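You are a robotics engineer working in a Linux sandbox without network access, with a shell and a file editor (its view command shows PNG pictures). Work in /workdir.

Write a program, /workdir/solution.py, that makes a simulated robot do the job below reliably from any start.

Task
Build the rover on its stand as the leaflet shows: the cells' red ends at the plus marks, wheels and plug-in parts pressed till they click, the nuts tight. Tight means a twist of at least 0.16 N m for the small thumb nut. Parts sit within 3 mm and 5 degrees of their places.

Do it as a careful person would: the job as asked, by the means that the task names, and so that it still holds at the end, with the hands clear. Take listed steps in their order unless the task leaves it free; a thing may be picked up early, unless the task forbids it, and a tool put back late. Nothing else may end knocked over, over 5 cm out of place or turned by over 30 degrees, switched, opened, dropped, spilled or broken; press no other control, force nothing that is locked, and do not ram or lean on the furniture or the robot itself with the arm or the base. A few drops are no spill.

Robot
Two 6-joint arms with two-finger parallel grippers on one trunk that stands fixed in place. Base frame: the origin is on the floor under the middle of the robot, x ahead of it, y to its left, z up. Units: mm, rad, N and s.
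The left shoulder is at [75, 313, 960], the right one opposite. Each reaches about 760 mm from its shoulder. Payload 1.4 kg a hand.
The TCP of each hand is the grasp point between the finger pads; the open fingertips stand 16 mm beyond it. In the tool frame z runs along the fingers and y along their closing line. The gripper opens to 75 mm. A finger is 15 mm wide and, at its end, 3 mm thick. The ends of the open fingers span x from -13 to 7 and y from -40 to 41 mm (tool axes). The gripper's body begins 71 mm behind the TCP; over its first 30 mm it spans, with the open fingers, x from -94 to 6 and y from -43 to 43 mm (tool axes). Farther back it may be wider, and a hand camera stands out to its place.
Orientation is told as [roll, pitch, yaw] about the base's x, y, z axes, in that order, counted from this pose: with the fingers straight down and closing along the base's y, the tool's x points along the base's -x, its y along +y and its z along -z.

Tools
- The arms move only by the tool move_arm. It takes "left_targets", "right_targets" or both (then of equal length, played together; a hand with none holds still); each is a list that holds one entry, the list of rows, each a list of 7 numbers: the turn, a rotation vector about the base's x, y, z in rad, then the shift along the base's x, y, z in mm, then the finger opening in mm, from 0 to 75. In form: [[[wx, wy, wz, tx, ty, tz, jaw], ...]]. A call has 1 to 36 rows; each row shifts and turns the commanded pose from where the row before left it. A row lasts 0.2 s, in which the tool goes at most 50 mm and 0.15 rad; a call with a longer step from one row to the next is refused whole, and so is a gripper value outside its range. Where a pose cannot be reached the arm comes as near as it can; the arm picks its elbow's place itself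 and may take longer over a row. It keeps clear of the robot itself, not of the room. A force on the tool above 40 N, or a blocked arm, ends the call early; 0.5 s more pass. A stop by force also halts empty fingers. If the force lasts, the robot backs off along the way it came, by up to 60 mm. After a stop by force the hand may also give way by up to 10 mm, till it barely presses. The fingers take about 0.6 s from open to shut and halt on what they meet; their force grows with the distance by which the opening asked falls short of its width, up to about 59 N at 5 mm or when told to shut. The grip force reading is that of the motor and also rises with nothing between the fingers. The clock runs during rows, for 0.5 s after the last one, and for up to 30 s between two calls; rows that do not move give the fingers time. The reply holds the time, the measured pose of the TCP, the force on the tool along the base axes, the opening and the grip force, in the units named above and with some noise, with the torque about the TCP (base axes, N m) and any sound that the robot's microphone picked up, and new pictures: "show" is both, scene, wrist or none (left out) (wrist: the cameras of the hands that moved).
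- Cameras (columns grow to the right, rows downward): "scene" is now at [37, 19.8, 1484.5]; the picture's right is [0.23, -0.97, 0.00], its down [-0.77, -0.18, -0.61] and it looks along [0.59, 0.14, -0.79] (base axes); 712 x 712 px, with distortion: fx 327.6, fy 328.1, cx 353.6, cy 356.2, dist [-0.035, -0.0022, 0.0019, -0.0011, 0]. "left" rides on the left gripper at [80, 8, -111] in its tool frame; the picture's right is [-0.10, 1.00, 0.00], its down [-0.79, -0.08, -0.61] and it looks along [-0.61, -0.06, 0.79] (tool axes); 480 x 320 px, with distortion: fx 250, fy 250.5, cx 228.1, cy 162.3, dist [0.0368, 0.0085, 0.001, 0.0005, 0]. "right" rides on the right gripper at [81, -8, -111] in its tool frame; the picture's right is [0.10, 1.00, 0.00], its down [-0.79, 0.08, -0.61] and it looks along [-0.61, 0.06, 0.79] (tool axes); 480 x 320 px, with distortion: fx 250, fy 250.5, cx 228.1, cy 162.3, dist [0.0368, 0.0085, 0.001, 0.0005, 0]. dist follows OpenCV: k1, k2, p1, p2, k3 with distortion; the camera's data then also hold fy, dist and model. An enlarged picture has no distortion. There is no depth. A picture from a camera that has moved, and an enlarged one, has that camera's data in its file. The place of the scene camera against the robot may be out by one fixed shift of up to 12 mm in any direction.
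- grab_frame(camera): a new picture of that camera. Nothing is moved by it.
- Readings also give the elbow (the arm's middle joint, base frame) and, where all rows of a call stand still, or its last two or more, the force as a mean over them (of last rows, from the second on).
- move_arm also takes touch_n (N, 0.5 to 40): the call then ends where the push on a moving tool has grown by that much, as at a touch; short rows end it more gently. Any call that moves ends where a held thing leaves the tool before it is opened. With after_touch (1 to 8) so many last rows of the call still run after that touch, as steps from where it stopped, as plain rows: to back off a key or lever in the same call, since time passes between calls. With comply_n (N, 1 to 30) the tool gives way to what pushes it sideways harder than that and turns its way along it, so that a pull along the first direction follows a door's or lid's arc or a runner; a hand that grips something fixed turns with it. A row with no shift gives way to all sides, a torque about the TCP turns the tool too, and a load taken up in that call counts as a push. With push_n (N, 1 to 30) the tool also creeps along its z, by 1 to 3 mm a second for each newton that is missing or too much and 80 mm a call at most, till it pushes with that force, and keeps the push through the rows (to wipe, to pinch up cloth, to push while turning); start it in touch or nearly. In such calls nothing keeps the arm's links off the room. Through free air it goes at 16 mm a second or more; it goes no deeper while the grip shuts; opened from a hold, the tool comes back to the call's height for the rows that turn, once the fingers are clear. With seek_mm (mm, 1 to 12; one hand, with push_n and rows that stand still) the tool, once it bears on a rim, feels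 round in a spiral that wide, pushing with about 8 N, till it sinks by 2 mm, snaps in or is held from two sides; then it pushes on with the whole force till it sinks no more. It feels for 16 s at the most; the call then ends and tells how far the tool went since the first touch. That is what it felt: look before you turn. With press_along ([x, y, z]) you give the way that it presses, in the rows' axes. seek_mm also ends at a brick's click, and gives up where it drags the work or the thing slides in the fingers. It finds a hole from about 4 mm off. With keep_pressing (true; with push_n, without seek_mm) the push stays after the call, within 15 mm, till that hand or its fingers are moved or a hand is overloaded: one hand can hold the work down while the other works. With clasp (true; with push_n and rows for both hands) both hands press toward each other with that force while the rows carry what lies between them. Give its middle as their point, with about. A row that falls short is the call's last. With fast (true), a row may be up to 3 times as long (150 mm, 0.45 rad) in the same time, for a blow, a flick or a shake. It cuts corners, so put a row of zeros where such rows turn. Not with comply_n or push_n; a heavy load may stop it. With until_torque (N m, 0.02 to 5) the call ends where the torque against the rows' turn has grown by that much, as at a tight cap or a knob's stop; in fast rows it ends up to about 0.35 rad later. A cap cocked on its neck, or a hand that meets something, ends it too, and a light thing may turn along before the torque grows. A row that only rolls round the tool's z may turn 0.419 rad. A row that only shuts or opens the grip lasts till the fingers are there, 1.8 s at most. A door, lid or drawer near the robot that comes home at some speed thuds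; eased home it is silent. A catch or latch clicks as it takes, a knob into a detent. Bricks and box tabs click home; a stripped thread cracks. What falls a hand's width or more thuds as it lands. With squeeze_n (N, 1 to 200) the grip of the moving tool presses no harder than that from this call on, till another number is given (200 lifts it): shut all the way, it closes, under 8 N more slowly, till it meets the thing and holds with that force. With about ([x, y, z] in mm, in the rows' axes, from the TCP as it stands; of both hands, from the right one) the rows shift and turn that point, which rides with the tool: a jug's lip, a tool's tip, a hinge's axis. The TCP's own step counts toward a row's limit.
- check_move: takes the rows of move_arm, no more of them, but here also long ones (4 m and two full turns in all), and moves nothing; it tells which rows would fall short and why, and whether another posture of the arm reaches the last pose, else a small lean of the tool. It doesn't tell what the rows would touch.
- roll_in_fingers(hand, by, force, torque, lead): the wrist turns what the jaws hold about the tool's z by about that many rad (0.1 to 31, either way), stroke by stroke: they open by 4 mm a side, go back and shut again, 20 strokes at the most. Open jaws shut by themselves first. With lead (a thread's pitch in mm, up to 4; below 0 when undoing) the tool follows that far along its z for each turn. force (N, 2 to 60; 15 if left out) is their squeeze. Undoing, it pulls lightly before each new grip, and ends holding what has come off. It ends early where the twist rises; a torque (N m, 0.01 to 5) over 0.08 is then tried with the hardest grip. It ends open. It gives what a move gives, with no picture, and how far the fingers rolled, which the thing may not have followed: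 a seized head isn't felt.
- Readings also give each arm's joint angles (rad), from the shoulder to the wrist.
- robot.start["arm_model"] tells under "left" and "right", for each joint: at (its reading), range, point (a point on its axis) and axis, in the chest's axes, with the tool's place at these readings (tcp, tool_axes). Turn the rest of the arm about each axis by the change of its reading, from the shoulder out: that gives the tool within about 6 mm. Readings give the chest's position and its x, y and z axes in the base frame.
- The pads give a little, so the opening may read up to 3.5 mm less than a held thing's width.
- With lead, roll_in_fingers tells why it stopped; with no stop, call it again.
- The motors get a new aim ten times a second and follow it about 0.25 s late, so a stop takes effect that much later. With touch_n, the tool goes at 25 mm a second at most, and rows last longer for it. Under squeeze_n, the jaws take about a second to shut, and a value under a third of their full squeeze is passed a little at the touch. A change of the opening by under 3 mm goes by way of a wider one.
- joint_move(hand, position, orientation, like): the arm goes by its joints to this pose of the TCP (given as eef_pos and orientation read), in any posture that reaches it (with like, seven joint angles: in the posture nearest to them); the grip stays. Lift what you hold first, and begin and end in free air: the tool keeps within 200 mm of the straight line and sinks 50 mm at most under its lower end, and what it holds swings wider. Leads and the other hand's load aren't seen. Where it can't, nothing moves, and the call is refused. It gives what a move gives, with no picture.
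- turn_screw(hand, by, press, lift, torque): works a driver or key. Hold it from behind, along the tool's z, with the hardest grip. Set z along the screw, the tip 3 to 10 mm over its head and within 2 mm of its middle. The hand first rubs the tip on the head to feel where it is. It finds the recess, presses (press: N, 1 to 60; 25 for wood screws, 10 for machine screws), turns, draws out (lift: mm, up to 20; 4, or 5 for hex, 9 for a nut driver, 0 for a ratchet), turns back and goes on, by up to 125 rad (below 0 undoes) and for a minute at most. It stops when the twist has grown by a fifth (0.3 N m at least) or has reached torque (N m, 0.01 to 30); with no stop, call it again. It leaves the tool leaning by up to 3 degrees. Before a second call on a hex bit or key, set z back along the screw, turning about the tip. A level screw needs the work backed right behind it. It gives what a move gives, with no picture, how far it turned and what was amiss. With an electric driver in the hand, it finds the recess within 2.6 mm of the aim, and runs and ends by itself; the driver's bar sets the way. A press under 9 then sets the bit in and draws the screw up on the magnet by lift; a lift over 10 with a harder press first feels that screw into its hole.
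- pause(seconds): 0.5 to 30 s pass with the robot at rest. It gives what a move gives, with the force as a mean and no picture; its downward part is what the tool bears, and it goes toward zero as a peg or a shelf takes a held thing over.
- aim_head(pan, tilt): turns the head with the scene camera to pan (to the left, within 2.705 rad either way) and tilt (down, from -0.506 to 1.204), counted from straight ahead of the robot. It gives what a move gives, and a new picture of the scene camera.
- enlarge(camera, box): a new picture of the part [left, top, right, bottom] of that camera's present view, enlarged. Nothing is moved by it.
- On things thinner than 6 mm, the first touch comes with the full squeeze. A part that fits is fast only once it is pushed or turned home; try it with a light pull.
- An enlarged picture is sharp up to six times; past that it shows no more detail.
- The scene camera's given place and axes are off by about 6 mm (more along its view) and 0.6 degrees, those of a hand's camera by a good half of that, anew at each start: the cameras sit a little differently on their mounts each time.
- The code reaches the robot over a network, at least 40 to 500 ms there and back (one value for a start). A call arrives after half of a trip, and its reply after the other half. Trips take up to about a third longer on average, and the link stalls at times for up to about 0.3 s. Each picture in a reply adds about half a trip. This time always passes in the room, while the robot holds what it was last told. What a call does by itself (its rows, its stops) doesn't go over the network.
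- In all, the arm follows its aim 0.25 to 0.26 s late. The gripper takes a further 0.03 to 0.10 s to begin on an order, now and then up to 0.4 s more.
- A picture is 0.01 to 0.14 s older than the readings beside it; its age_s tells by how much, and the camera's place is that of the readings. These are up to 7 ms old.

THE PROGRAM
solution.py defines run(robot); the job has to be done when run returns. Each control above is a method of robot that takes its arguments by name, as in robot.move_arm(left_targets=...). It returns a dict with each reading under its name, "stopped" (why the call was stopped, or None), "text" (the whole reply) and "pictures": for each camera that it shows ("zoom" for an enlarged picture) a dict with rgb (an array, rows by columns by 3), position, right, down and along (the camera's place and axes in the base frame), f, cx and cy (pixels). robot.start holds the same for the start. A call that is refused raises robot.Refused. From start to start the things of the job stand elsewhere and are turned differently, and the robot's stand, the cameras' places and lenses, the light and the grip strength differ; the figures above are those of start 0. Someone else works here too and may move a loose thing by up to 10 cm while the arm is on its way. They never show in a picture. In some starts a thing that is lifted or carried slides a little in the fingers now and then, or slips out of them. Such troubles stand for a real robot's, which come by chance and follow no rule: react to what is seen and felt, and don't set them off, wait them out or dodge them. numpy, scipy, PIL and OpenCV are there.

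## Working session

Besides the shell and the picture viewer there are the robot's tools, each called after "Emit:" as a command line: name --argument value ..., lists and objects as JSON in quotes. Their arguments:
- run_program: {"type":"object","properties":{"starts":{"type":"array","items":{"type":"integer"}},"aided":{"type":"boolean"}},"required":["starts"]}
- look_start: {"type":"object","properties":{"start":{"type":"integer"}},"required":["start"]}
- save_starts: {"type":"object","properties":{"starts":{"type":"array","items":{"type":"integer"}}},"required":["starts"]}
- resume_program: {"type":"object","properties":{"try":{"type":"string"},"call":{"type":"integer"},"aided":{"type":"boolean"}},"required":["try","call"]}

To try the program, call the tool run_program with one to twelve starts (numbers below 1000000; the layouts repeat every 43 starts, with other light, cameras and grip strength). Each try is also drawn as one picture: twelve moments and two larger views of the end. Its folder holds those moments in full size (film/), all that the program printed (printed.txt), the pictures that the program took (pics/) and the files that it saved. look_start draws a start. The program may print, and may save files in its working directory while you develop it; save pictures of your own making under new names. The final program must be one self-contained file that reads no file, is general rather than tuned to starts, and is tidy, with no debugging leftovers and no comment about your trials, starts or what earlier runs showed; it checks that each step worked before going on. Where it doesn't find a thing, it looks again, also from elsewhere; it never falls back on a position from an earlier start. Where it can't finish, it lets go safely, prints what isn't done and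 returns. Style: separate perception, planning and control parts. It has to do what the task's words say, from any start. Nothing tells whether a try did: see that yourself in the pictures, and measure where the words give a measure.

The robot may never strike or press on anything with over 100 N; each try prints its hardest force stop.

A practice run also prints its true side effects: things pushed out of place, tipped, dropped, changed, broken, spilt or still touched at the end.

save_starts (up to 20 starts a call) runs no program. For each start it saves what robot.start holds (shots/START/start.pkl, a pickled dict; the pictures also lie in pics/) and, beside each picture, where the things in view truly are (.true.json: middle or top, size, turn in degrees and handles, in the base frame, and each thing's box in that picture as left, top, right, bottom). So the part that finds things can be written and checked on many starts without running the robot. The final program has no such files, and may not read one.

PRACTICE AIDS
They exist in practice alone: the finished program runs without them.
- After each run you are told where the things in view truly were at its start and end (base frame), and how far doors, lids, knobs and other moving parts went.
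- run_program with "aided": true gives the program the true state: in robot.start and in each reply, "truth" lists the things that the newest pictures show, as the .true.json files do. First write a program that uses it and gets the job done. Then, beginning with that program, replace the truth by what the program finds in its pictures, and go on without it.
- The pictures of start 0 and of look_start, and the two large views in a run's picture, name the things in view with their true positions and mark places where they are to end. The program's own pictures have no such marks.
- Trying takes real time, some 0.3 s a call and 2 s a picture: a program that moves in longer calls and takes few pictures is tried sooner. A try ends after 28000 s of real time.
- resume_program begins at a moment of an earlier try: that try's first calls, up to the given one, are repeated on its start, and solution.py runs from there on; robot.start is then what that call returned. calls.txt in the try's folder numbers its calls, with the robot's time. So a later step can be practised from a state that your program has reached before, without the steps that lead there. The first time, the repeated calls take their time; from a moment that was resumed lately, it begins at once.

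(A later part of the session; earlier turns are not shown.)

```bash
cd /workdir; cat src/e_arm.py src/f_eyes.py
```

```text
from d_bench import *


# ======================================================================
# The arms: kinematics, and what the hand cameras teach about their errors
# ======================================================================

class Linkage:
    """The six joints of one arm, as its motors reckon them."""

    SHOULDER, UPPER_ARM, FOREARM, WRIST, TOOL = 20.0, 264.0, (-60.0, 0, 245.0), 74.0, (44.0, 0, 166.3)

    def __init__(self, start, name):
        model = start["arm_model"][name]
        self.sign = 1 if name == "right" else -1
        self.ranges = np.array([r for r in model["range"] if r[1] > r[0]])
        self.base = np.array(start["chest position"]) + [*model["point"][0][:2], 0]

    def chain(self, q):
        """The tool's pose, and a point on each joint's axis with that axis."""
        place, R, points, axes = self.base, np.eye(3), [], []
        for angle, axis, link in zip(q, (self.sign * Z, Y, Y, Y, self.sign * X, Y),
                                     (self.SHOULDER * X, self.UPPER_ARM * Z, self.FOREARM, self.WRIST * Z, 0 * Z, 0 * Z)):
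            points.append(place)
            axes.append(R @ axis)
            R = R @ (rot_x if axis[0] else rot_y if axis[1] else rot_z)(angle * axis.sum())
            place = place + R @ link
        R = R @ rot_x(-self.sign * np.pi / 2)
        return pose(place + R @ self.TOOL, R), np.array(points), np.array(axes)

    def tool(self, q):
        return self.chain(q)[0]

    def joints(self, T):
        """The joint angles for one pose or an array of them; a pose out of reach gives a straight elbow."""
        s, R = self.sign, T[..., :3, :3]
        x, y, z = np.moveaxis(T[..., :3, 3] - R @ self.TOOL - self.base, -1, 0)
        swing = np.arctan2(y, x)
        M = R @ rot_x(s * np.pi / 2)
        c, n = np.cos(swing)[..., None], np.sin(swing)[..., None]
        outward, sideways = c * M[..., 0, :] + n * M[..., 1, :], c * M[..., 1, :] - n * M[..., 0, :]
        slope = np.arctan2(s * outward[..., 1], s * M[..., 2, 1]) % (2 * np.pi)
        out, up = np.hypot(x, y) - self.SHOULDER - self.WRIST * np.sin(slope), z - self.WRIST * np.cos(slope)
        a, b = self.UPPER_ARM, length(self.FOREARM)
        bend = np.arccos(np.clip((out ** 2 + up ** 2 - a * a - b * b) / (2 * a * b), -1, 1))
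        lift = np.arctan2(out, up) - np.arctan2(b * np.sin(bend), a + b * np.cos(bend))
        elbow = bend + self.straight_elbow()
        return np.stack([s * swing, lift, elbow, slope - lift - elbow, np.arccos(np.clip(sideways[..., 1], -1, 1)),
                         np.arctan2(s * sideways[..., 0], -s * sideways[..., 2])], axis=-1)

    def straight_elbow(self):
        return np.arctan2(-self.FOREARM[0], self.FOREARM[2])

    def within_reach(self, q):
        low, high = (self.ranges + [0.012, -0.012]).T
        low[2] = self.straight_elbow() + 0.15
        return np.clip(q, low, high)

    def margin(self, q):
        """How far, in rad, a posture keeps from the joints' stops and, in like measure, from singular postures."""
        stops = np.minimum(q - self.ranges[:, 0], self.ranges[:, 1] - q).min(axis=-1)
        spare = (self.UPPER_ARM + length(self.FOREARM)) * (1 - np.cos((q[..., 2] - self.straight_elbow()) / 2))
        return np.min([stops, spare / 130, (np.sin(q[..., 4]) - 0.35) / 2], axis=0)


class Calibration:
    """A Kalman filter for where the tool truly is on the bench, given the motors' angles.

    Its state: joint offsets, the joints' sag per N m, the base's turn and shift, and a local turn and
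    shift of the tool, which fades as the tool moves on.
    """

    OFFSET, SAG, BASE, LOCAL = (slice(k, k + 6) for k in (0, 6, 12, 18))
    DEVIATION = np.r_[np.radians([0.8, 0.8, 0.8, 2.5, 2.5, 2.8, 0.2, 0.2, 0.2, 1, 1, 1, 0.7, 0.7, 0.7]), 10, 10, 12,
                      np.radians([0.25] * 3), [1.2] * 3]
    MASSES = np.array([0, 0.8, 0.6, 0.4, 0.4, 1.0])

    def __init__(self, linkage):
        self.linkage, self.last = linkage, None
        self.state, self.doubt = np.zeros(24), np.diag(self.DEVIATION ** 2)

    def loads(self, q):
        """The torque of the arm's weight about each joint."""
        T, points, axes = self.linkage.chain(q)
        middles = (points + np.vstack([points[1:], T[:3, 3]])) / 2
        return np.array([np.cross(self.MASSES[j:] @ (middles[j:] - points[j]), -9.81e-3 * Z) @ axes[j] for j in range(6)])

    def bent(self, q):
        return self.state[self.OFFSET] + self.state[self.SAG] * self.loads(q)

    def base(self):
        return nudged(pose(self.linkage.base), self.state[self.BASE]) @ pose(-self.linkage.base)

    def tool(self, q):
        return nudged(self.base() @ self.linkage.tool(q + self.bent(q)), self.state[self.LOCAL])

    def joints(self, T):
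        """The motor angles that bring the tool to one pose, or to each of an array of poses."""
        T = np.array(T)
        T[..., :3, :3] = turn(-self.state[self.LOCAL][:3]) @ T[..., :3, :3]
        T[..., :3, 3] -= self.state[self.LOCAL][3:]
        q = self.linkage.joints(inverse(self.base()) @ T)
        if q.ndim == 1:
            return q - self.bent(q - self.bent(q))
        return q - self.bent(np.array([0, 0.6, 1.2, 1.1, 1.57, 0]))

    def arrive(self, q):
        """Let the local error fade by the way that the tool has come."""
        T = self.linkage.tool(q)
        if self.last is not None:
            step = difference(T, self.last)
            fade = np.ones(24)
            fade[self.LOCAL] = np.exp(-(length(step[3:]) + 200 * length(step[:3]) + 8) / 200)
            self.state = self.state * fade
            self.doubt = self.doubt * np.outer(fade, fade) + np.diag((1 - fade ** 2) * self.DEVIATION ** 2)
        self.last = T

    def loosen(self, times):
        """Allow for a local error some times larger than is usual."""
        self.doubt[self.LOCAL, self.LOCAL] += np.diag((times * self.DEVIATION[self.LOCAL]) ** 2)

    def effects(self, q, place):
        """How each number of the state turns and shifts a frame that the tool carries at a place."""
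        T, points, axes = self.linkage.chain(q + self.bent(q))
        base = self.base()
        points, axes = apply(base, points), axes @ base[:3, :3].T
        joints = np.c_[axes, np.cross(axes, place - points)].T
        rigid = [np.block([[np.eye(3), np.zeros((3, 3))], [np.cross(np.eye(3), place - about).T, np.eye(3)]])
                 for about in (points[0], apply(base, T[:3, 3]))]
        return np.hstack([joints, joints * self.loads(q), *rigid])

    def spread(self, q, place):
        effects = self.effects(q, place)
        return effects @ self.doubt @ effects.T

    def learn(self, q, mount, seen, doubt):
        """Take in where a fit, begun from this filter's own guess, has found the camera."""
        before, prior = self.state.copy(), self.doubt
        for _ in range(3):
            camera = self.tool(q) @ mount
            effects = self.effects(q, camera[:3, 3])
            expected = effects @ prior @ effects.T
            gain = prior @ effects.T @ np.linalg.inv(expected)
            self.state = before + gain @ (difference(seen, camera) + effects @ (self.state - before))
        gained = np.linalg.inv(doubt) - np.linalg.inv(expected) + np.diag([1e2] * 3 + [1e-3] * 3)
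        noise = 3 * np.linalg.inv(gained) + spread(0.1, 0.3)
        self.doubt = prior - prior @ effects.T @ np.linalg.inv(expected + noise) @ effects @ prior


# ======================================================================
# Control: moving an arm against the friction in its joints
# ======================================================================

class Arm:
    """One arm with its gripper. Poses are true poses of the tool on the bench.

    load is the part that it holds, and hold that part's pose in the tool frame. Friction lets each joint trail
    its aim by up to a play; aim is reckoned from the rows sent and drawn toward what the readings tell.
    shunned lists tool poses that have not worked, each with a cost.
    """

    PLAY = np.array([2.6, 7.5, 3.0, 3.2, 3.4, 2.7]) / 1000
    LONGEST_CALL = 36

    def __init__(self, robot, name):
        self.robot, self.name = robot, name
        self.linkage = Linkage(robot.start, name)
        self.calibration = Calibration(self.linkage)
        self.load = self.hold = self.held_width = self.halt = None
        self.jaw, self.sounds, self.shunned = WIDEST_JAW, [], []
        self.read(robot.start)
        self.aim = self.target = self.q
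        self.unsure = 3.0
        self.mount = inverse(self.linkage.tool(self.q)) @ View(robot.start["pictures"][name]).reported

    def read(self, reply):
        self.sounds += re.findall(r"\w+", " ".join(re.findall(r"heard:(.*)", reply["text"])))
        if self.name + "_eef_pos" in reply:
            axes = Rotation.from_euler("xyz", reply[self.name + "_orientation"]).as_matrix() @ np.diag([-1.0, 1, -1])
            self.q = self.linkage.joints(pose(reply[self.name + "_eef_pos"], axes))
            self.width = reply[self.name + "_gripper_width"]

    @property
    def pose(self):
        return self.calibration.tool(self.q)

    def send(self, rows, **options):
        """Play some rows; tell whether they ran to their end, and else note why not in halt."""
        for k in range(0, len(rows), self.LONGEST_CALL):
            call = [[float(v) for v in (*row, self.jaw)] for row in rows[k:k + self.LONGEST_CALL]]
            reply = self.robot.move_arm(**{self.name + "_targets": [call]}, show="none", **options)
            self.read(reply)
            self.halt = reply["stopped"] or ("the pose is out of reach" if "out of reach" in reply["text"] else None)
            if self.halt:
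                self.aim, self.unsure = self.q, 3.0
            if self.load is not None and self.width < self.held_width - 5:
                self.aim, self.unsure = self.q, 3.0
                raise Trouble(f"the {self.load.kind.name} slipped out of the fingers")
            if self.halt:
                return False
        return True

    def follow(self, path, pause=0, rest=0, free=True, **options):
        """Lead the joints through a path, each one's aim ahead of it by its play, with still rows before and after."""
        path, rows = np.array([self.q, *map(self.linkage.within_reach, path)]), []
        leads = self.PLAY * np.tanh((path - path[np.maximum(np.arange(len(path)) - 4, 0)]) / 0.002)
        last, self.target = self.linkage.tool(self.aim), path[-1]
        for q in (path + leads)[1:]:
            aim = self.linkage.tool(q)
            step = difference(aim, last)
            n = int(max(length(step[:3]) / 0.147, length(step[3:]) / 48)) + 1
            rows += [step / n] * n
            last, self.aim = aim, q
        if not self.send([np.zeros(6)] * pause + rows + [np.zeros(6)] * rest, **options):
            return False
        self.unsure += 0.1 + 4 * length(self.q - path[0])
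        if free:
            self.take_stock()
        return True

    def take_stock(self):
        """In free air, the way by which the arm has missed its target tells how its aim lies."""
        self.aim = self.aim + (self.q - self.target) * self.unsure / (1 + self.unsure)
        self.unsure /= 1 + self.unsure

    def move(self, path, **options):
        """Follow a path that has to run to its end."""
        if not self.follow(path, **options):
            raise Trouble(f"the {self.name} arm was stopped: {self.halt}")

    def line(self, goal, pace, start=None):
        """Joint angles along the straight way to a pose, pace mm apart."""
        start = self.pose if start is None else start
        step = difference(goal, start)
        n = int(max(length(step[3:]), 150 * length(step[:3])) / pace) + 1
        return [self.calibration.joints(nudged(start, step * k / n)) for k in range(1, n + 1)]

    def sweep(self, goal, start=None):
        """Joint angles evenly spaced from one posture to another."""
        start = self.q if start is None else start
        n = int(np.max(np.abs(goal - start) * [13, 13, 9, 7, 7, 7])) + 1
        return list(np.linspace(start, goal, n + 1)[1:])

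    def go(self, goal, pace, **options):
        self.move(self.line(goal, pace), **options)

    def settle(self, goal, way, within, tries=4):
        """Bring the tool near a pose in free air; a miss along one way counts for less."""
        for _ in range(tries):
            miss = difference(goal, self.pose)
            if length(miss[3:] - 0.6 * way * (way @ miss[3:])) < within and length(miss[:3]) < 0.012:
                return
            self.go(goal, 5)

    def grip(self, opening, squeeze=200, rest=0):
        self.jaw = float(np.clip(opening, 0, WIDEST_JAW))
        self.send([np.zeros(6)] * (1 + rest), squeeze_n=squeeze)

    def can_reach(self, tools):
        """Ask the robot whether its own body lets the tool pass through some poses."""
        postures = [self.q] + [self.linkage.within_reach(self.calibration.joints(T)) for T in tools]
        path = [self.linkage.tool(q) for q in [*np.linspace(*postures[:2], 10), *postures[2:]]]
        rows = [[float(v) for v in (*difference(b, a), self.jaw)] for a, b in zip(path, path[1:])]
        text = self.robot.check_move(**{self.name + "_targets": [rows]})["text"]
        short = re.search(r"fall short: rows? ([\d, ]+)", text)
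        return short is None or max(map(int, re.findall(r"\d+", short.group(1)))) < 9
from e_arm import *


# ======================================================================
# Perception: looking with the hands' cameras
# ======================================================================

def spun_like(kind, at, like):
    """The pose of a part, spun about its axis if it is round, so that it comes nearest to another pose."""
    if kind.axis is None:
        return at
    tilt = Rotation.align_vectors([at[:3, :3] @ kind.axis], [like[:3, :3] @ kind.axis])[0].as_matrix()
    return pose(at[:3, 3], tilt @ like[:3, :3])


def hand_bodies(arm, frame, riding, weight=0):
    """The fingers and the palm; frame is the tool's pose."""
    return [Body(FINGERS[s], frame @ pose((0, s * arm.width / 2, 0)), riding=riding, weight=weight)
            for s in (1, -1)] + [Body(PALM, frame, riding=riding, weight=0)]


class Sight:
    """What a hand's camera shows now, with an enlargement round one part. It also teaches the arm where it is."""

    def __init__(self, arm, bench, part=None):
        self.arm, self.bench, self.part = arm, bench, part
        if arm.load is not None:
            arm.load.pose = arm.pose @ arm.hold
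        self.views = [self.picture(arm.robot.grab_frame(camera=arm.name), arm.name)]
        if part is not None:
            self.enlarge(part)
        arm.calibration.arrive(arm.q)
        self.hand = hand_bodies(arm, inverse(arm.mount), True)
        self.sure = self.place_camera()
        self.camera = arm.pose @ arm.mount

    def picture(self, reply, name):
        self.arm.read(reply)
        return View(reply["pictures"][name])

    def enlarge(self, part):
        seen = apply(inverse(self.arm.pose @ self.arm.mount) @ part.pose, part.shape.points)
        pixels, size = self.views[0].pixels(seen), self.views[0].size
        span = size * np.clip(np.max((np.ptp(pixels, axis=0) + 50) / size), 0.33, 0.6)
        corner = np.clip((pixels.min(axis=0) + pixels.max(axis=0) - span) / 2, 0, size - span)
        reply = self.arm.robot.enlarge(camera=self.arm.name, box=[int(v) for v in (*corner, *(corner + span))])
        self.views[1:] = [self.picture(reply, "zoom")]

    def place_camera(self):
        """Fit the camera to the known things; tell whether they bear it out."""
        arm, bench = self.arm, self.bench
        guess = arm.pose @ arm.mount
        bodies = [Body(b.shape, b.pose, weight=b.weight) for b in bench.fixtures()] + self.hand
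        bodies += [Body(p.shape, p.pose, weight=0 if p is self.part or p.rough else 0.5) for p in bench.parts if p is not arm.load]
        if arm.load is not None:
            bodies.append(Body(arm.load.shape, inverse(arm.mount) @ arm.hold, riding=True, weight=0))
        for looseness in (0, 5):
            arm.calibration.loosen(looseness)
            expected = arm.calibration.spread(arm.q, guess[:3, 3])
            reach = 1.8 * self.views[0].f * np.sqrt(np.trace(expected[:3, :3]) + np.trace(expected[3:, 3:]) / 200 ** 2)
            coarse = Fit(self.views[:1], guess, expected, bodies)
            coarse.slide(np.clip(reach, 10, 45)).refine((16, 12, 6) if reach > 16 else (8, 4))
            fit = Fit(self.views, guess, expected, bodies)
            fit.eye.pose = coarse.camera
            fit.refine((5, 3, 2))
            if fit.eye.support > 0.45 and fit.eye.count > 40:
                note("  look", arm.name[0], difference(fit.camera, guess), fit.eye.support, fit.eye.count)
                arm.calibration.learn(arm.q, arm.mount, fit.camera, fit.eye.doubt)
                return True
        note("  look FAILED", arm.name[0], difference(fit.camera, guess), fit.eye.support, fit.eye.count)
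        return False

    def fit(self, at, freedom, reaches=(8, 4)):
        """The part's body, fitted from a pose within some freedom."""
        kind = self.part.kind
        body = Body(kind.shape, at, freedom)
        bodies = [body] + hiding(self.bench.bodies([self.part]), apply(at, kind.middle), 120) + self.hand
        fit = Fit(self.views, self.camera, None, bodies)
        Fit(self.views[:1], self.camera, None, bodies).refine(reaches)
        fit.refine((6, 4, 3, 2))
        body.pose = spun_like(kind, body.pose, at)
        return body

    def search(self):
        """A search in this view, for which the part in question is not on the bench."""
        bench = copy.copy(self.bench)
        bench.parts = [p for p in bench.parts if p is not self.part]
        return Search(self.views[0], self.camera, bench, self.hand)


class Eyes:
    """Keeps the bench, the held parts and the arms' calibrations up to date."""

    BACKDROP = Shape([box(-3000, 3000, -3000, 3000, 1000, 1001, (125, 120, 100), plain=True, shiny=True)])

    def __init__(self, robot):
        self.survey = Survey(robot)
        self.bench, view = self.survey.run()
        Search(view, self.survey.camera, self.bench).complete()

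    def review(self):
        """Go over the bench again with the head's camera."""
        view = self.survey.again(self.bench)
        Search(view, self.survey.camera, self.bench).complete()

    def look(self, arm, part=None):
        return Sight(arm, self.bench, part)

    def find_mount(self, arm, doubt):
        """Tell from the fingers where the camera sits on the hand; returns the doubt that is left."""
        view = View(arm.robot.grab_frame(camera=arm.name)["pictures"][arm.name])
        bodies = hand_bodies(arm, np.eye(4), False, 1) + [Body(self.BACKDROP, arm.mount, weight=0)]
        fit = Fit([view], arm.mount, doubt, bodies).refine((20, 12, 6, 3))
        if fit.eye.support < 0.5:
            return doubt
        arm.mount = fit.camera
        return 2 * fit.eye.doubt

    def locate(self, arm, part):
        """Note how a loose part lies, searching round its last place if need be."""
        sight = self.look(arm, part)
        readings = [(sight.fit(part.pose, part.freedom), part.level)]
        if part.rough or readings[0][0].support < 0.6:
            others = sight.search().candidates(part.kind, lambda place: length((place - part.middle)[:2]) < 140)[:5]
            if others and length(others[0].middle - part.middle) > 12:
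                sight.enlarge(others[0])
            readings += [(sight.fit(p.pose, p.freedom), p.level) for p in others]
        body, level = max(readings, key=lambda r: r[0].support + 0.06 * r[1] + 0.03 * (r is readings[0]))
        note("locate", part.kind.name, difference(body.pose, part.pose), level, [round(r[0].support, 2) for r in readings], body.count)
        if body.support < (0.5 if part.rough else 0.4):
            self.bench.lose(part)
            raise Trouble(f"the {part.kind.name} is not where it was")
        part.pose, part.level, part.rough = body.pose, level, False

    def see_grasped(self, arm, part):
        """Note how a part sits in the fingers that have just shut on it."""
        freedom = spread((1.5, 1.5, 2), (1.5, 1.5, 0.4)) if part.level else spread(4, 1.5)
        body = self.look(arm, part).fit(part.pose, freedom)
        note("grasped", difference(body.pose, part.pose), body.support, body.count)
        if body.support > 0.3:
            part.pose = body.pose
        arm.load, arm.hold, arm.held_width = part, inverse(arm.pose) @ part.pose, arm.width

    def see_load(self, arm):
        """Note where the hand and its load are; the load may have slid or swung between the pads."""
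        sight = self.look(arm, arm.load)
        if not sight.sure:
            raise Trouble(f"the {arm.name} hand's camera does not make out the bench")
        kind, at = arm.load.kind, arm.pose @ arm.hold
        body = sight.fit(at, spread(0.6, 0.35))
        change = difference(body.pose, at)
        if body.support < 0.6 or length(change[3:]) > 0.7 or length(change[:3]) > 0.025:
            pinch, freedom = apply(arm.pose, PINCH_POINT), spread((1.5, 8, 1.5), (3, 0.4, 3), arm.pose)
            swings = [pose(pinch, turn(arm.pose[:3, 1] * a)) @ pose(-pinch) for a in (0, -0.25, 0.25)[:1 if body.support > 0.6 else 3]]
            slid = max((sight.fit(swing @ at, freedom, (16, 8, 4)) for swing in swings), key=lambda b: b.support)
            note("  slid?", change, body.support, difference(slid.pose, at), slid.support)
            if slid.support > body.support - 0.02:
                body = slid
        note("hold", difference(inverse(arm.pose) @ body.pose, arm.hold), body.support, body.count)
        if body.support < 0.3 and body.count > 30:
            raise Trouble(f"the {kind.name} is not made out in the fingers")
        arm.load.pose, arm.hold = body.pose, inverse(arm.pose) @ body.pose
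```

```bash
cd /workdir; cat src/g_plan.py
```

```text
from f_eyes import *


# ======================================================================
# Planning: which hand takes a part, how, and along which way
# ======================================================================

def lattice(corners, pace):
    """Points that cover a quadrilateral."""
    a, b, c, d = np.asarray(corners, float)
    u, v = (np.linspace(0, 1, int(max(length(p), length(q)) / pace) + 2) for p, q in ((b - a, c - d), (d - a, c - b)))
    u, v = u[:, None, None], v[None, :, None]
    return ((1 - u) * (1 - v) * a + u * (1 - v) * b + u * v * c + (1 - u) * v * d).reshape(-1, 3)


def block_skin(x0, x1, y0, y1, z0, z1, pace):
    ring = [(x0, y0), (x1, y0), (x1, y1), (x0, y1)]
    sides = [[(*a, z0), (*b, z0), (*b, z1), (*a, z1)] for a, b in zip(ring, ring[1:] + ring[:1])]
    return np.vstack([lattice(face, pace) for face in sides + [[(*p, z1) for p in ring]]])


@functools.cache
def hand_skin():
    """Points on the shut hand, how each moves as the jaws open, and the gap that it should keep from things."""
    finger = np.vstack([lattice([(a[1], a[k], a[0]), (a[2], a[k], a[0]), (b[2], b[k], b[0]), (b[1], b[k], b[0])], 5 if b[0] > -20 else 12)
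                        for a, b in zip(FINGER_SECTIONS, FINGER_SECTIONS[1:]) for k in (3, 4)])
    rigid = np.vstack([block_skin(-94, 6, -43, 43, -100, -70, 16), block_skin(-94, 25, -50, 50, -200, -105, 30),
                       block_skin(20, 96, -24, 24, -135, -97, 16)])
    points = np.vstack([finger, finger * [1, -1, 1], rigid])
    opening = np.repeat([0.5, -0.5, 0], [len(finger), len(finger), len(rigid)])[:, None] * Y
    return points, opening, np.interp(-points[:, 2], [-10, 70], [2.5, 8])


def hand_points(opening):
    points, slide, _ = hand_skin()
    return points + slide * np.asarray(opening)[..., None, None]


class Terrain:
    """A map of the heights on the bench and of the robot's own chest, in cells of 1 mm."""

    GAPS, HALF = (0, 1, 2, 3, 5, 8, 16), np.array([340, 620])
    CHEST = Body(Shape([box(-200, 172, -445, 445, 0, 850, None)]), np.eye(4))

    def __init__(self, bench, without=()):
        self.corner = bench.chassis.pose[:2, 3] - self.HALF
        heights = np.full(2 * self.HALF, bench.level, np.float32)
        for body in bench.bodies([bench.mat, *without]) + bench.obstacles + [self.CHEST]:
            points, planes = apply(body.pose, body.shape.points), body.shape.planes @ inverse(body.pose)
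            for (a, b), (c, d) in zip(body.shape.point_ranges, body.shape.face_ranges):
                self.raise_to(heights, points[a:b], planes[c:d])
        self.maps = {}
        for gap in range(self.GAPS[-1] + 1):
            if gap in self.GAPS:
                self.maps[gap] = heights
            heights = cv2.dilate(heights, cv2.getStructuringElement(cv2.MORPH_RECT if gap % 2 else cv2.MORPH_CROSS, (3, 3)))

    def raise_to(self, heights, points, planes):
        """Raise the map to the upper side of a convex solid."""
        flat = points[:, :2] - self.corner
        low, high = (np.clip(v, 0, heights.shape).astype(int) for v in (flat.min(axis=0), flat.max(axis=0) + 2))
        if np.all(high > low):
            inside = cv2.fillConvexPoly(np.zeros(high - low, np.uint8), cv2.convexHull(np.int32((flat - low)[:, ::-1] * 16)), 1, shift=4)
            x, y = (np.arange(a, b) + c for a, b, c in zip(low, high, self.corner))
            top = np.full(inside.shape, points[:, 2].max())
            for a, b, c, d in planes[planes[:, 2] > 0.2]:
                top = np.minimum(top, -(a * x[:, None] + b * y + d) / c)
            window = heights[low[0]:high[0], low[1]:high[1]]
            np.maximum(window, top, out=window, where=inside > 0, casting="unsafe")

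    def heights(self, points, gap):
        """The greatest heights within a gap round some points."""
        x, y = (np.clip((points[..., k] - self.corner[k] + 0.5).astype(int), 0, 2 * self.HALF[k] - 1) for k in (0, 1))
        return self.maps[gap][x, y]

    def clearance(self, points):
        """How far, up to 8 mm, each point is from the things on the bench."""
        clear = np.full(points.shape[:-1], 8.0)
        near = points[..., 2] < self.heights(points, 8) + 8
        close = points[near]
        clear[near] = np.max([np.minimum(gap, close[:, 2] - self.heights(close, gap)) for gap in self.GAPS[:-1]], axis=0)
        return clear

    def headroom(self, points):
        """How far some points stand above all that is near them."""
        return (points[..., 2] - self.heights(points, 16)).min(axis=-1)


class Grasps:
    """Ways to hold a kind of part: the tool's pose in the part's frame, the width and a cost for each.

    turns are the turns that map the part onto itself; those that turn it over cost a little.
    """

    def __init__(self, kind, tools, widths, costs):
        self.tools, self.widths, self.costs = np.array(tools), np.array(widths), np.array(costs)
        spins = [np.eye(3)] if kind.axis is None else [turn(kind.axis * a) for a in np.radians(np.arange(0, 360, 10))]
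        self.turns = np.array([pose(axes=twin @ spin) for twin in kind.twins for spin in spins])
        self.turn_costs = (0 if kind is SPACER else 0.8) * (np.arange(len(self.turns)) >= len(spins))


@functools.cache
def grasps_of(kind):
    """All the grasps in which the fingers meet a part only with their pads."""
    found, shape = [], kind.shape
    for point, closing, width, cost in kind.pinches:
        skin = hand_points(width + 1.5)
        skin = skin[skin[:, 2] > -110]
        lengthwise = kind.axis is not None and abs(closing @ kind.axis) > 0.9
        start = -X if closing[2] > 0.9 else unit(np.cross(closing, np.cross(closing, Z)))
        pitches = np.radians(np.arange(-45, 46, 15) if lengthwise else np.arange(0, 360, 7.5))
        signs = (1, -1) if kind.axis is None or lengthwise else (1,)
        for pitch, sign, (bite, loss) in itertools.product(pitches, signs, kind.bites):
            along = turn(closing * pitch) @ start
            tool = pose(point - bite * along, np.c_[np.cross(sign * closing, along), sign * closing, along])
            points = apply(tool, skin)
            points = points[np.linalg.norm(points - kind.middle, axis=1) < kind.radius + 1]
            depth = np.maximum.reduceat(points @ shape.planes[:, :3].T + shape.planes[:, 3], [a for a, _ in shape.face_ranges], axis=1)
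            if depth.min(initial=1) > 0.2:
                found.append((tool, width, cost + loss))
    return Grasps(kind, *zip(*found))


def posture_costs(arm, tools, entry=Z):
    """Best are joints far from their stops, fingers that point down and close level, and a camera that looks down."""
    costs = np.full(tools.shape[:-2], np.inf)
    downward = (tools[..., 2, 2] < -0.5) & (np.abs(tools[..., 2, 1]) < 0.65)
    T = tools[downward]
    away = T.copy()
    away[:, :3, 3] += 20 * entry + 45 * Z
    q = arm.calibration.joints(T)
    margin = np.minimum(arm.linkage.margin(q), arm.linkage.margin(arm.calibration.joints(away)))
    view = -(T[:, 2, :3] @ arm.mount[:3, 2])
    cost = (0.6 * np.maximum(0.16 / np.maximum(margin, 0.03) - 1, 0) + 4 * np.maximum(q[:, 2] - 2.5, 0) + 1.5 * (1 + T[:, 2, 2])
            + 6 * T[:, 2, 1] ** 2 + 3 * np.maximum(0.6 - view, 0))
    for tool, loss in arm.shunned:
        alike = np.sum(T[:, :3, :3] * tool[:3, :3], axis=(1, 2)) > 2.94
        cost[alike & (np.linalg.norm(T[:, :3, 3] - tool[:3, 3], axis=1) < 15)] += loss
    costs[downward] = np.where(margin > 0.03, cost, np.inf)
    return costs


def crowding(tools, openings, terrain):
    """A cost for how near the hand comes to things at each of some poses."""
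    costs = np.zeros(len(tools))
    for k in range(0, len(tools), 100):
        T = tools[k:k + 100]
        points = hand_points(openings[k:k + 100]) @ np.swapaxes(T[:, :3, :3], 1, 2) + T[:, None, :3, 3]
        share = (terrain.clearance(points) / hand_skin()[2]).min(axis=1, initial=1)
        costs[k:k + 100] = np.where(share > 0.3, 6 * (1 - share) ** 2, np.inf)
    return costs


class Stance:
    """The best way for one arm to have each grasp on a part at one pose.

    It is worked out lazily: costs holds lower bounds until work_out has been called for a grasp.
    """

    PLAY = ((6.0, 0.0), (4.0, 0.2), (2.5, 0.6))

    def __init__(self, arm, grasps, at, terrain, entry=Z, releasing=False):
        self.arm, self.grasps, self.terrain, self.entry, self.releasing = arm, grasps, terrain, entry, releasing
        self.turned = at @ grasps.turns
        self.postures = posture_costs(arm, self.turned[None] @ grasps.tools[:, None], entry) + grasps.turn_costs
        self.costs = self.postures.min(axis=1)
        self.done = ~np.isfinite(self.costs)
        self.spins, self.openings = np.zeros(len(self.costs), int), np.zeros(len(self.costs))

    def work_out(self, chosen):
        chosen = chosen[~self.done[chosen]]
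        self.costs[chosen], self.done[chosen] = np.inf, True
        for spins, (play, loss) in itertools.product(np.argsort(self.postures[chosen], axis=1).T, self.PLAY):
            hopeful = self.postures[chosen, spins] + loss < self.costs[chosen] - 0.1
            if hopeful.any():
                k, spin = chosen[hopeful], spins[hopeful]
                opening = np.minimum(self.grasps.widths[k] + 2 * play * (0.7 if self.releasing else 1), WIDEST_JAW)
                costs = self.postures[k, spin] + loss + crowding(self.turned[spin] @ self.grasps.tools[k], opening, self.terrain)
                better = costs < self.costs[k]
                self.costs[k[better]], self.openings[k[better]], self.spins[k[better]] = costs[better], opening[better], spin[better]


def cheapest(stances):
    """The cost and the number of the grasp that serves best in all of some stances."""
    while True:
        costs = stances[0].grasps.costs + sum(s.costs for s in stances)
        order = np.argsort(costs)
        if not np.isfinite(costs[order[0]]) or all(s.done[order[0]] for s in stances):
            return costs[order[0]], order[0]
        for stance in stances:
            stance.work_out(order[~stance.done[order] & np.isfinite(costs[order])][:12])


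class Carry:
    """The cheapest way to take a part from one pose to another with one grasp, given a stance for each arm at both."""

    def __init__(self, takes, leaves):
        (self.cost, k), take, leave = min(((cheapest(pair), *pair) for pair in zip(takes, leaves)), key=lambda c: c[0][0])
        self.arm, self.entry, self.grasp, self.width = take.arm, leave.entry, take.grasps.tools[k], take.grasps.widths[k]
        self.start, self.opening, self.take_cost = take.turned[take.spins[k]], take.openings[k], take.costs[k]
        self.goal, self.release, self.leave_cost = leave.turned[leave.spins[k]], leave.openings[k], leave.costs[k]
        self.part = self.seat = None


class Stroke:
    """The best clockwise turn that an arm can give a nut on its post with one of some grasps."""

    STEP, LONGEST, OPENING = np.radians(5), 32, 32.0

    def __init__(self, arm, at, tools, losses, terrain):
        spins = np.array([at @ pose(axes=rot_z(-a)) for a in np.arange(72) * self.STEP])
        tools, losses = tools[(at @ tools)[:, 2, 2] < -0.5], losses[(at @ tools)[:, 2, 2] < -0.5]
        T = spins[None] @ tools[:, None]
        costs = posture_costs(arm, T)
        open_ = costs < 3.5
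        cramped = crowding(T[open_], np.full(open_.sum(), self.OPENING), terrain)
        costs[open_] += np.where(cramped < 1.5, cramped, np.inf)
        costs[~open_] = np.inf
        worst = np.maximum.accumulate([np.roll(costs, -n, axis=1) for n in range(self.LONGEST + 1)])
        totals = 0.5 * worst + losses[:, None] + 30 / (np.arange(self.LONGEST + 1)[:, None, None] + 0.5)
        self.arm, self.cost = arm, totals.min(initial=np.inf)
        if np.isfinite(self.cost):
            n, k, spin = np.unravel_index(totals.argmin(), totals.shape)
            self.angle, self.start, self.grasp = n * self.STEP, spins[spin], tools[k]

    def tool(self, angle, height):
        """The tool's pose when it has turned by an angle, with the nut at some height over its seat."""
        return shifted(self.start, height * Z) @ pose(axes=rot_z(-angle)) @ self.grasp

    def path(self, angles, heights, pace):
        n = int(abs(angles[1] - angles[0]) / pace) + 1
        return [self.arm.calibration.joints(self.tool(*at)) for at in np.linspace(*np.transpose([angles, heights]), n + 1)[1:]]


class Planner:
    """Chooses the next carry for a seat: straight there if it can, else to a better place on the bench."""

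    REGRASP = 4.0

    def __init__(self, bench, arms):
        self.bench, self.arms = bench, arms

    def stances(self, kind, at, terrain, **options):
        return [Stance(arm, grasps_of(kind), at, terrain, **options) for arm in self.arms]

    def next_carry(self, seat):
        kind, chassis = seat.kind, self.bench.chassis.pose
        parts = self.bench.loose(kind)
        seats = [s for s in STEPS[STEPS.index(seat):] if s.kind is kind and not self.bench.filled(s)][:len(parts)]
        takes = [self.stances(kind, p.pose, Terrain(self.bench, [p])) for p in parts]
        terrain = Terrain(self.bench, parts)
        leaves = [self.stances(kind, chassis @ s.pose, terrain, entry=chassis[:3, :3] @ s.entry, releasing=True) for s in seats]
        carries = [[Carry(take, leave) for take in takes] for leave in leaves]
        order = min(itertools.permutations(range(len(parts)), len(seats)), key=lambda order: 0.01 * self.way(parts[order[0]], seat)
                    * (kind is not SPACER) + sum(min(row[k].cost, 12) for row, k in zip(carries, order)))
        k = next((k for k in order if self.way(parts[k], seat) < 15), order[0])
        carry = carries[0][k]
        carry.seat = seat
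        least = min(cheapest([s])[0] for s in leaves[0]) + min(cheapest([s])[0] for s in takes[k])
        if not np.isfinite(least):
            raise Trouble(f"no hand can get at the {kind.name} or its place")
        if carry.cost > least + self.REGRASP:
            carry = min(carry, self.detour(parts[k], takes[k], leaves[0]), key=lambda c: c.cost)
        if not np.isfinite(carry.cost):
            raise Trouble(f"no way is found to bring the {kind.name} to its place")
        carry.part = parts[k]
        return carry

    def way(self, part, seat):
        return length(part.pose[:3, 3] - (self.bench.chassis.pose @ seat.pose)[:3, 3])

    def free_places(self, part, terrain):
        """Level places with room round them, in easy reach of the left, both or the right arm."""
        bench, room = self.bench, part.kind.radius + 14
        x0, y0 = bench.chassis.pose[:2, 3]
        spots = np.array([(x, y, 0) for x in np.arange(bench.front + room + 10, x0 + 130, 10) for y in np.arange(y0 - 480, y0 + 480, 10)])
        ring = np.array([(r * np.cos(a), r * np.sin(a), 0) for r in np.linspace(0, room, 5) for a in np.arange(12) * np.pi / 6])
        heights = terrain.heights(spots[:, None] + ring, 5)
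        spots[:, 2] = heights.max(axis=1)
        spots = spots[(np.ptp(heights, axis=1) < 1) & (spots[:, 2] < bench.level + BOARD_HEIGHT + 1)]
        cramped = np.clip(terrain.heights(spots[:, None] + 3 * ring, 16) - spots[:, 2:], 0, 40).mean(axis=1)
        return [spots[np.argmin(np.hypot(spots[:, 0] - 400, spots[:, 1] - y) + 8 * cramped)] for y in (260, 0, -260)] if len(spots) else []

    def resting_poses(self, part, terrain):
        """Poses in which a part can be put down at the free places."""
        kind = part.kind
        for place, rest in itertools.product(self.free_places(part, terrain), resting_turns(kind)):
            upright = kind.axis is not None and abs(rest[2] @ kind.axis) > 0.99
            if rest[2, 2] > 0.99 or kind is SPACER or part.pose[2, 2] < 0.8:
                for yaw in [0] if upright else np.radians(np.arange(0, 360 if len(kind.twins) == 1 else 180, 45)):
                    axes = rot_z(yaw) @ rest
                    yield pose(place - axes @ kind.middle - Z * ((kind.shape.points - kind.middle) @ axes[2]).min(), axes)

    def detour(self, part, takes, leaves):
        """The first carry of the cheapest chain that rests the part once or twice on its way."""
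        terrain = Terrain(self.bench, [part])
        stops = [self.stances(part.kind, at, terrain) for at in self.resting_poses(part, terrain)]
        carries = [Carry(takes, stop) for stop in stops]
        onward = np.array([Carry(stop, leaves).cost for stop in stops])
        totals = np.array([c.cost for c in carries]) + self.REGRASP + onward
        for k in np.argsort([c.cost for c in carries])[:8]:
            for later in np.argsort(onward)[:6]:
                ends = carries[k].cost + 2 * self.REGRASP + onward[later]
                if ends < totals.min():
                    totals[k] = min(totals[k], ends + Carry(stops[k], stops[later]).cost)
        for carry, total in zip(carries, totals):
            carry.cost = total
        return min(carries, key=lambda c: c.cost, default=Carry(takes, leaves))

    def confirm(self, carry):
        """Bring a carry into line with how its part has been seen to lie; tell whether it is still good."""
        part = carry.part
        tool = part.pose @ carry.grasp
        moved = difference(tool, carry.start @ carry.grasp)
        cost = posture_costs(carry.arm, tool[None]) + crowding(tool[None], np.array([carry.opening]), Terrain(self.bench, [part]))
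        return length(moved[3:]) < 15 and length(moved[:3]) < 0.3 and cost[0] < carry.take_cost + 1.5

    def held(self, arm):
        return Grasps(arm.load.kind, [inverse(arm.hold)], [arm.held_width + 0.5], [0])

    def adjust(self, carry):
        """Bring a carry into line with how its part sits in the fingers; tell whether it can still be done."""
        arm = carry.arm
        stance = Stance(arm, self.held(arm), carry.goal, Terrain(self.bench, [arm.load]), carry.entry, releasing=True)
        if np.isfinite(cheapest([stance])[0]):
            carry.goal, carry.release = stance.turned[stance.spins[0]], stance.openings[0]
            return True
        tool = carry.goal @ inverse(arm.hold)
        moved = difference(tool, carry.goal @ carry.grasp)
        return length(moved[3:]) < 3.5 and length(moved[:3]) < 0.07

    def set_down(self, carry):
        """Turn a carry into one that rests its part on the bench; tell whether a place is found."""
        arm = carry.arm
        terrain = Terrain(self.bench, [arm.load])
        stances = [Stance(arm, self.held(arm), at, terrain) for at in self.resting_poses(arm.load, terrain)]
        stance = min(stances, key=lambda s: cheapest([s])[0], default=None)
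        if stance is None or not np.isfinite(stance.costs[0]):
            return False
        carry.seat, carry.entry, carry.goal, carry.release = None, Z, stance.turned[stance.spins[0]], stance.openings[0]
        return True

    def stroke(self, seat, nut, holder=None):
        """The best stroke for a nut: with the grasp that an arm has on it, or with any."""
        at, terrain = self.bench.chassis.pose @ seat.pose, Terrain(self.bench, [nut])
        if holder:
            grasp = inverse(holder.hold @ pose(axes=NUT.twins[int(nut.pose[2, 2] < 0)]))
            return Stroke(holder, at, grasp[None], np.zeros(1), terrain)
        grasps = grasps_of(NUT)
        firm = grasps.costs < 0.8
        return min((Stroke(arm, at, grasps.tools[firm], grasps.costs[firm], terrain) for arm in self.arms), key=lambda s: s.cost)


def carried_points(arm, opening=None):
    """Points on the hand and on what it holds, in the tool frame."""
    points = hand_points(arm.width if opening is None else opening)
    return points if arm.load is None else np.vstack([points, apply(arm.hold, arm.load.shape.points)])


def above(arm, tool, terrain, least, room=18):
    """A pose at least some way over a tool pose, at which the hand and its load stand clear of the bench."""
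    for rise in np.arange(least, least + 100, 4):
        lifted = shifted(tool, rise * Z)
        if terrain.headroom(apply(lifted, carried_points(arm))) > room:
            return lifted
    return shifted(tool, (least + 30) * Z)


def route(arm, goal, terrain):
    """Joint angles that lead to a posture over everything on the bench."""
    points, best = carried_points(arm, max(arm.width, arm.jaw)), None
    for lift, fold in ((0, 0), (0.05, 0), (0.1, 0), (0.17, 0.03), (0.26, 0.08), (0.4, 0.25), (0.6, 0.5)):
        up = np.array([0, -lift, fold, 0, 0, 0])
        path = arm.sweep(arm.q + up) + arm.sweep(goal + up, arm.q + up) + arm.sweep(goal, goal + up) if lift else arm.sweep(goal)
        room = np.array([terrain.headroom(apply(arm.calibration.tool(q), points)) for q in [arm.q] + path])
        steps = np.arange(len(room))
        wanted = np.minimum(np.minimum(room[0] - 3 + 5 * steps, room[-1] - 3 + 5 * steps[::-1]), 35)
        shortfall = np.max(wanted - room)
        if best is None or shortfall < best[0]:
            best = shortfall, path, room.min() - min(room[0], room[-1], 8)
        if shortfall <= 0:
            break
    if best[2] < -4:
        raise Trouble("no free way is found for the arm")
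    return best[1]


def way_out(tool):
    """The direction nearest to straight up in which open fingers slide off a part."""
    return unit(Z - tool[2, 1] * tool[:3, 1])
```

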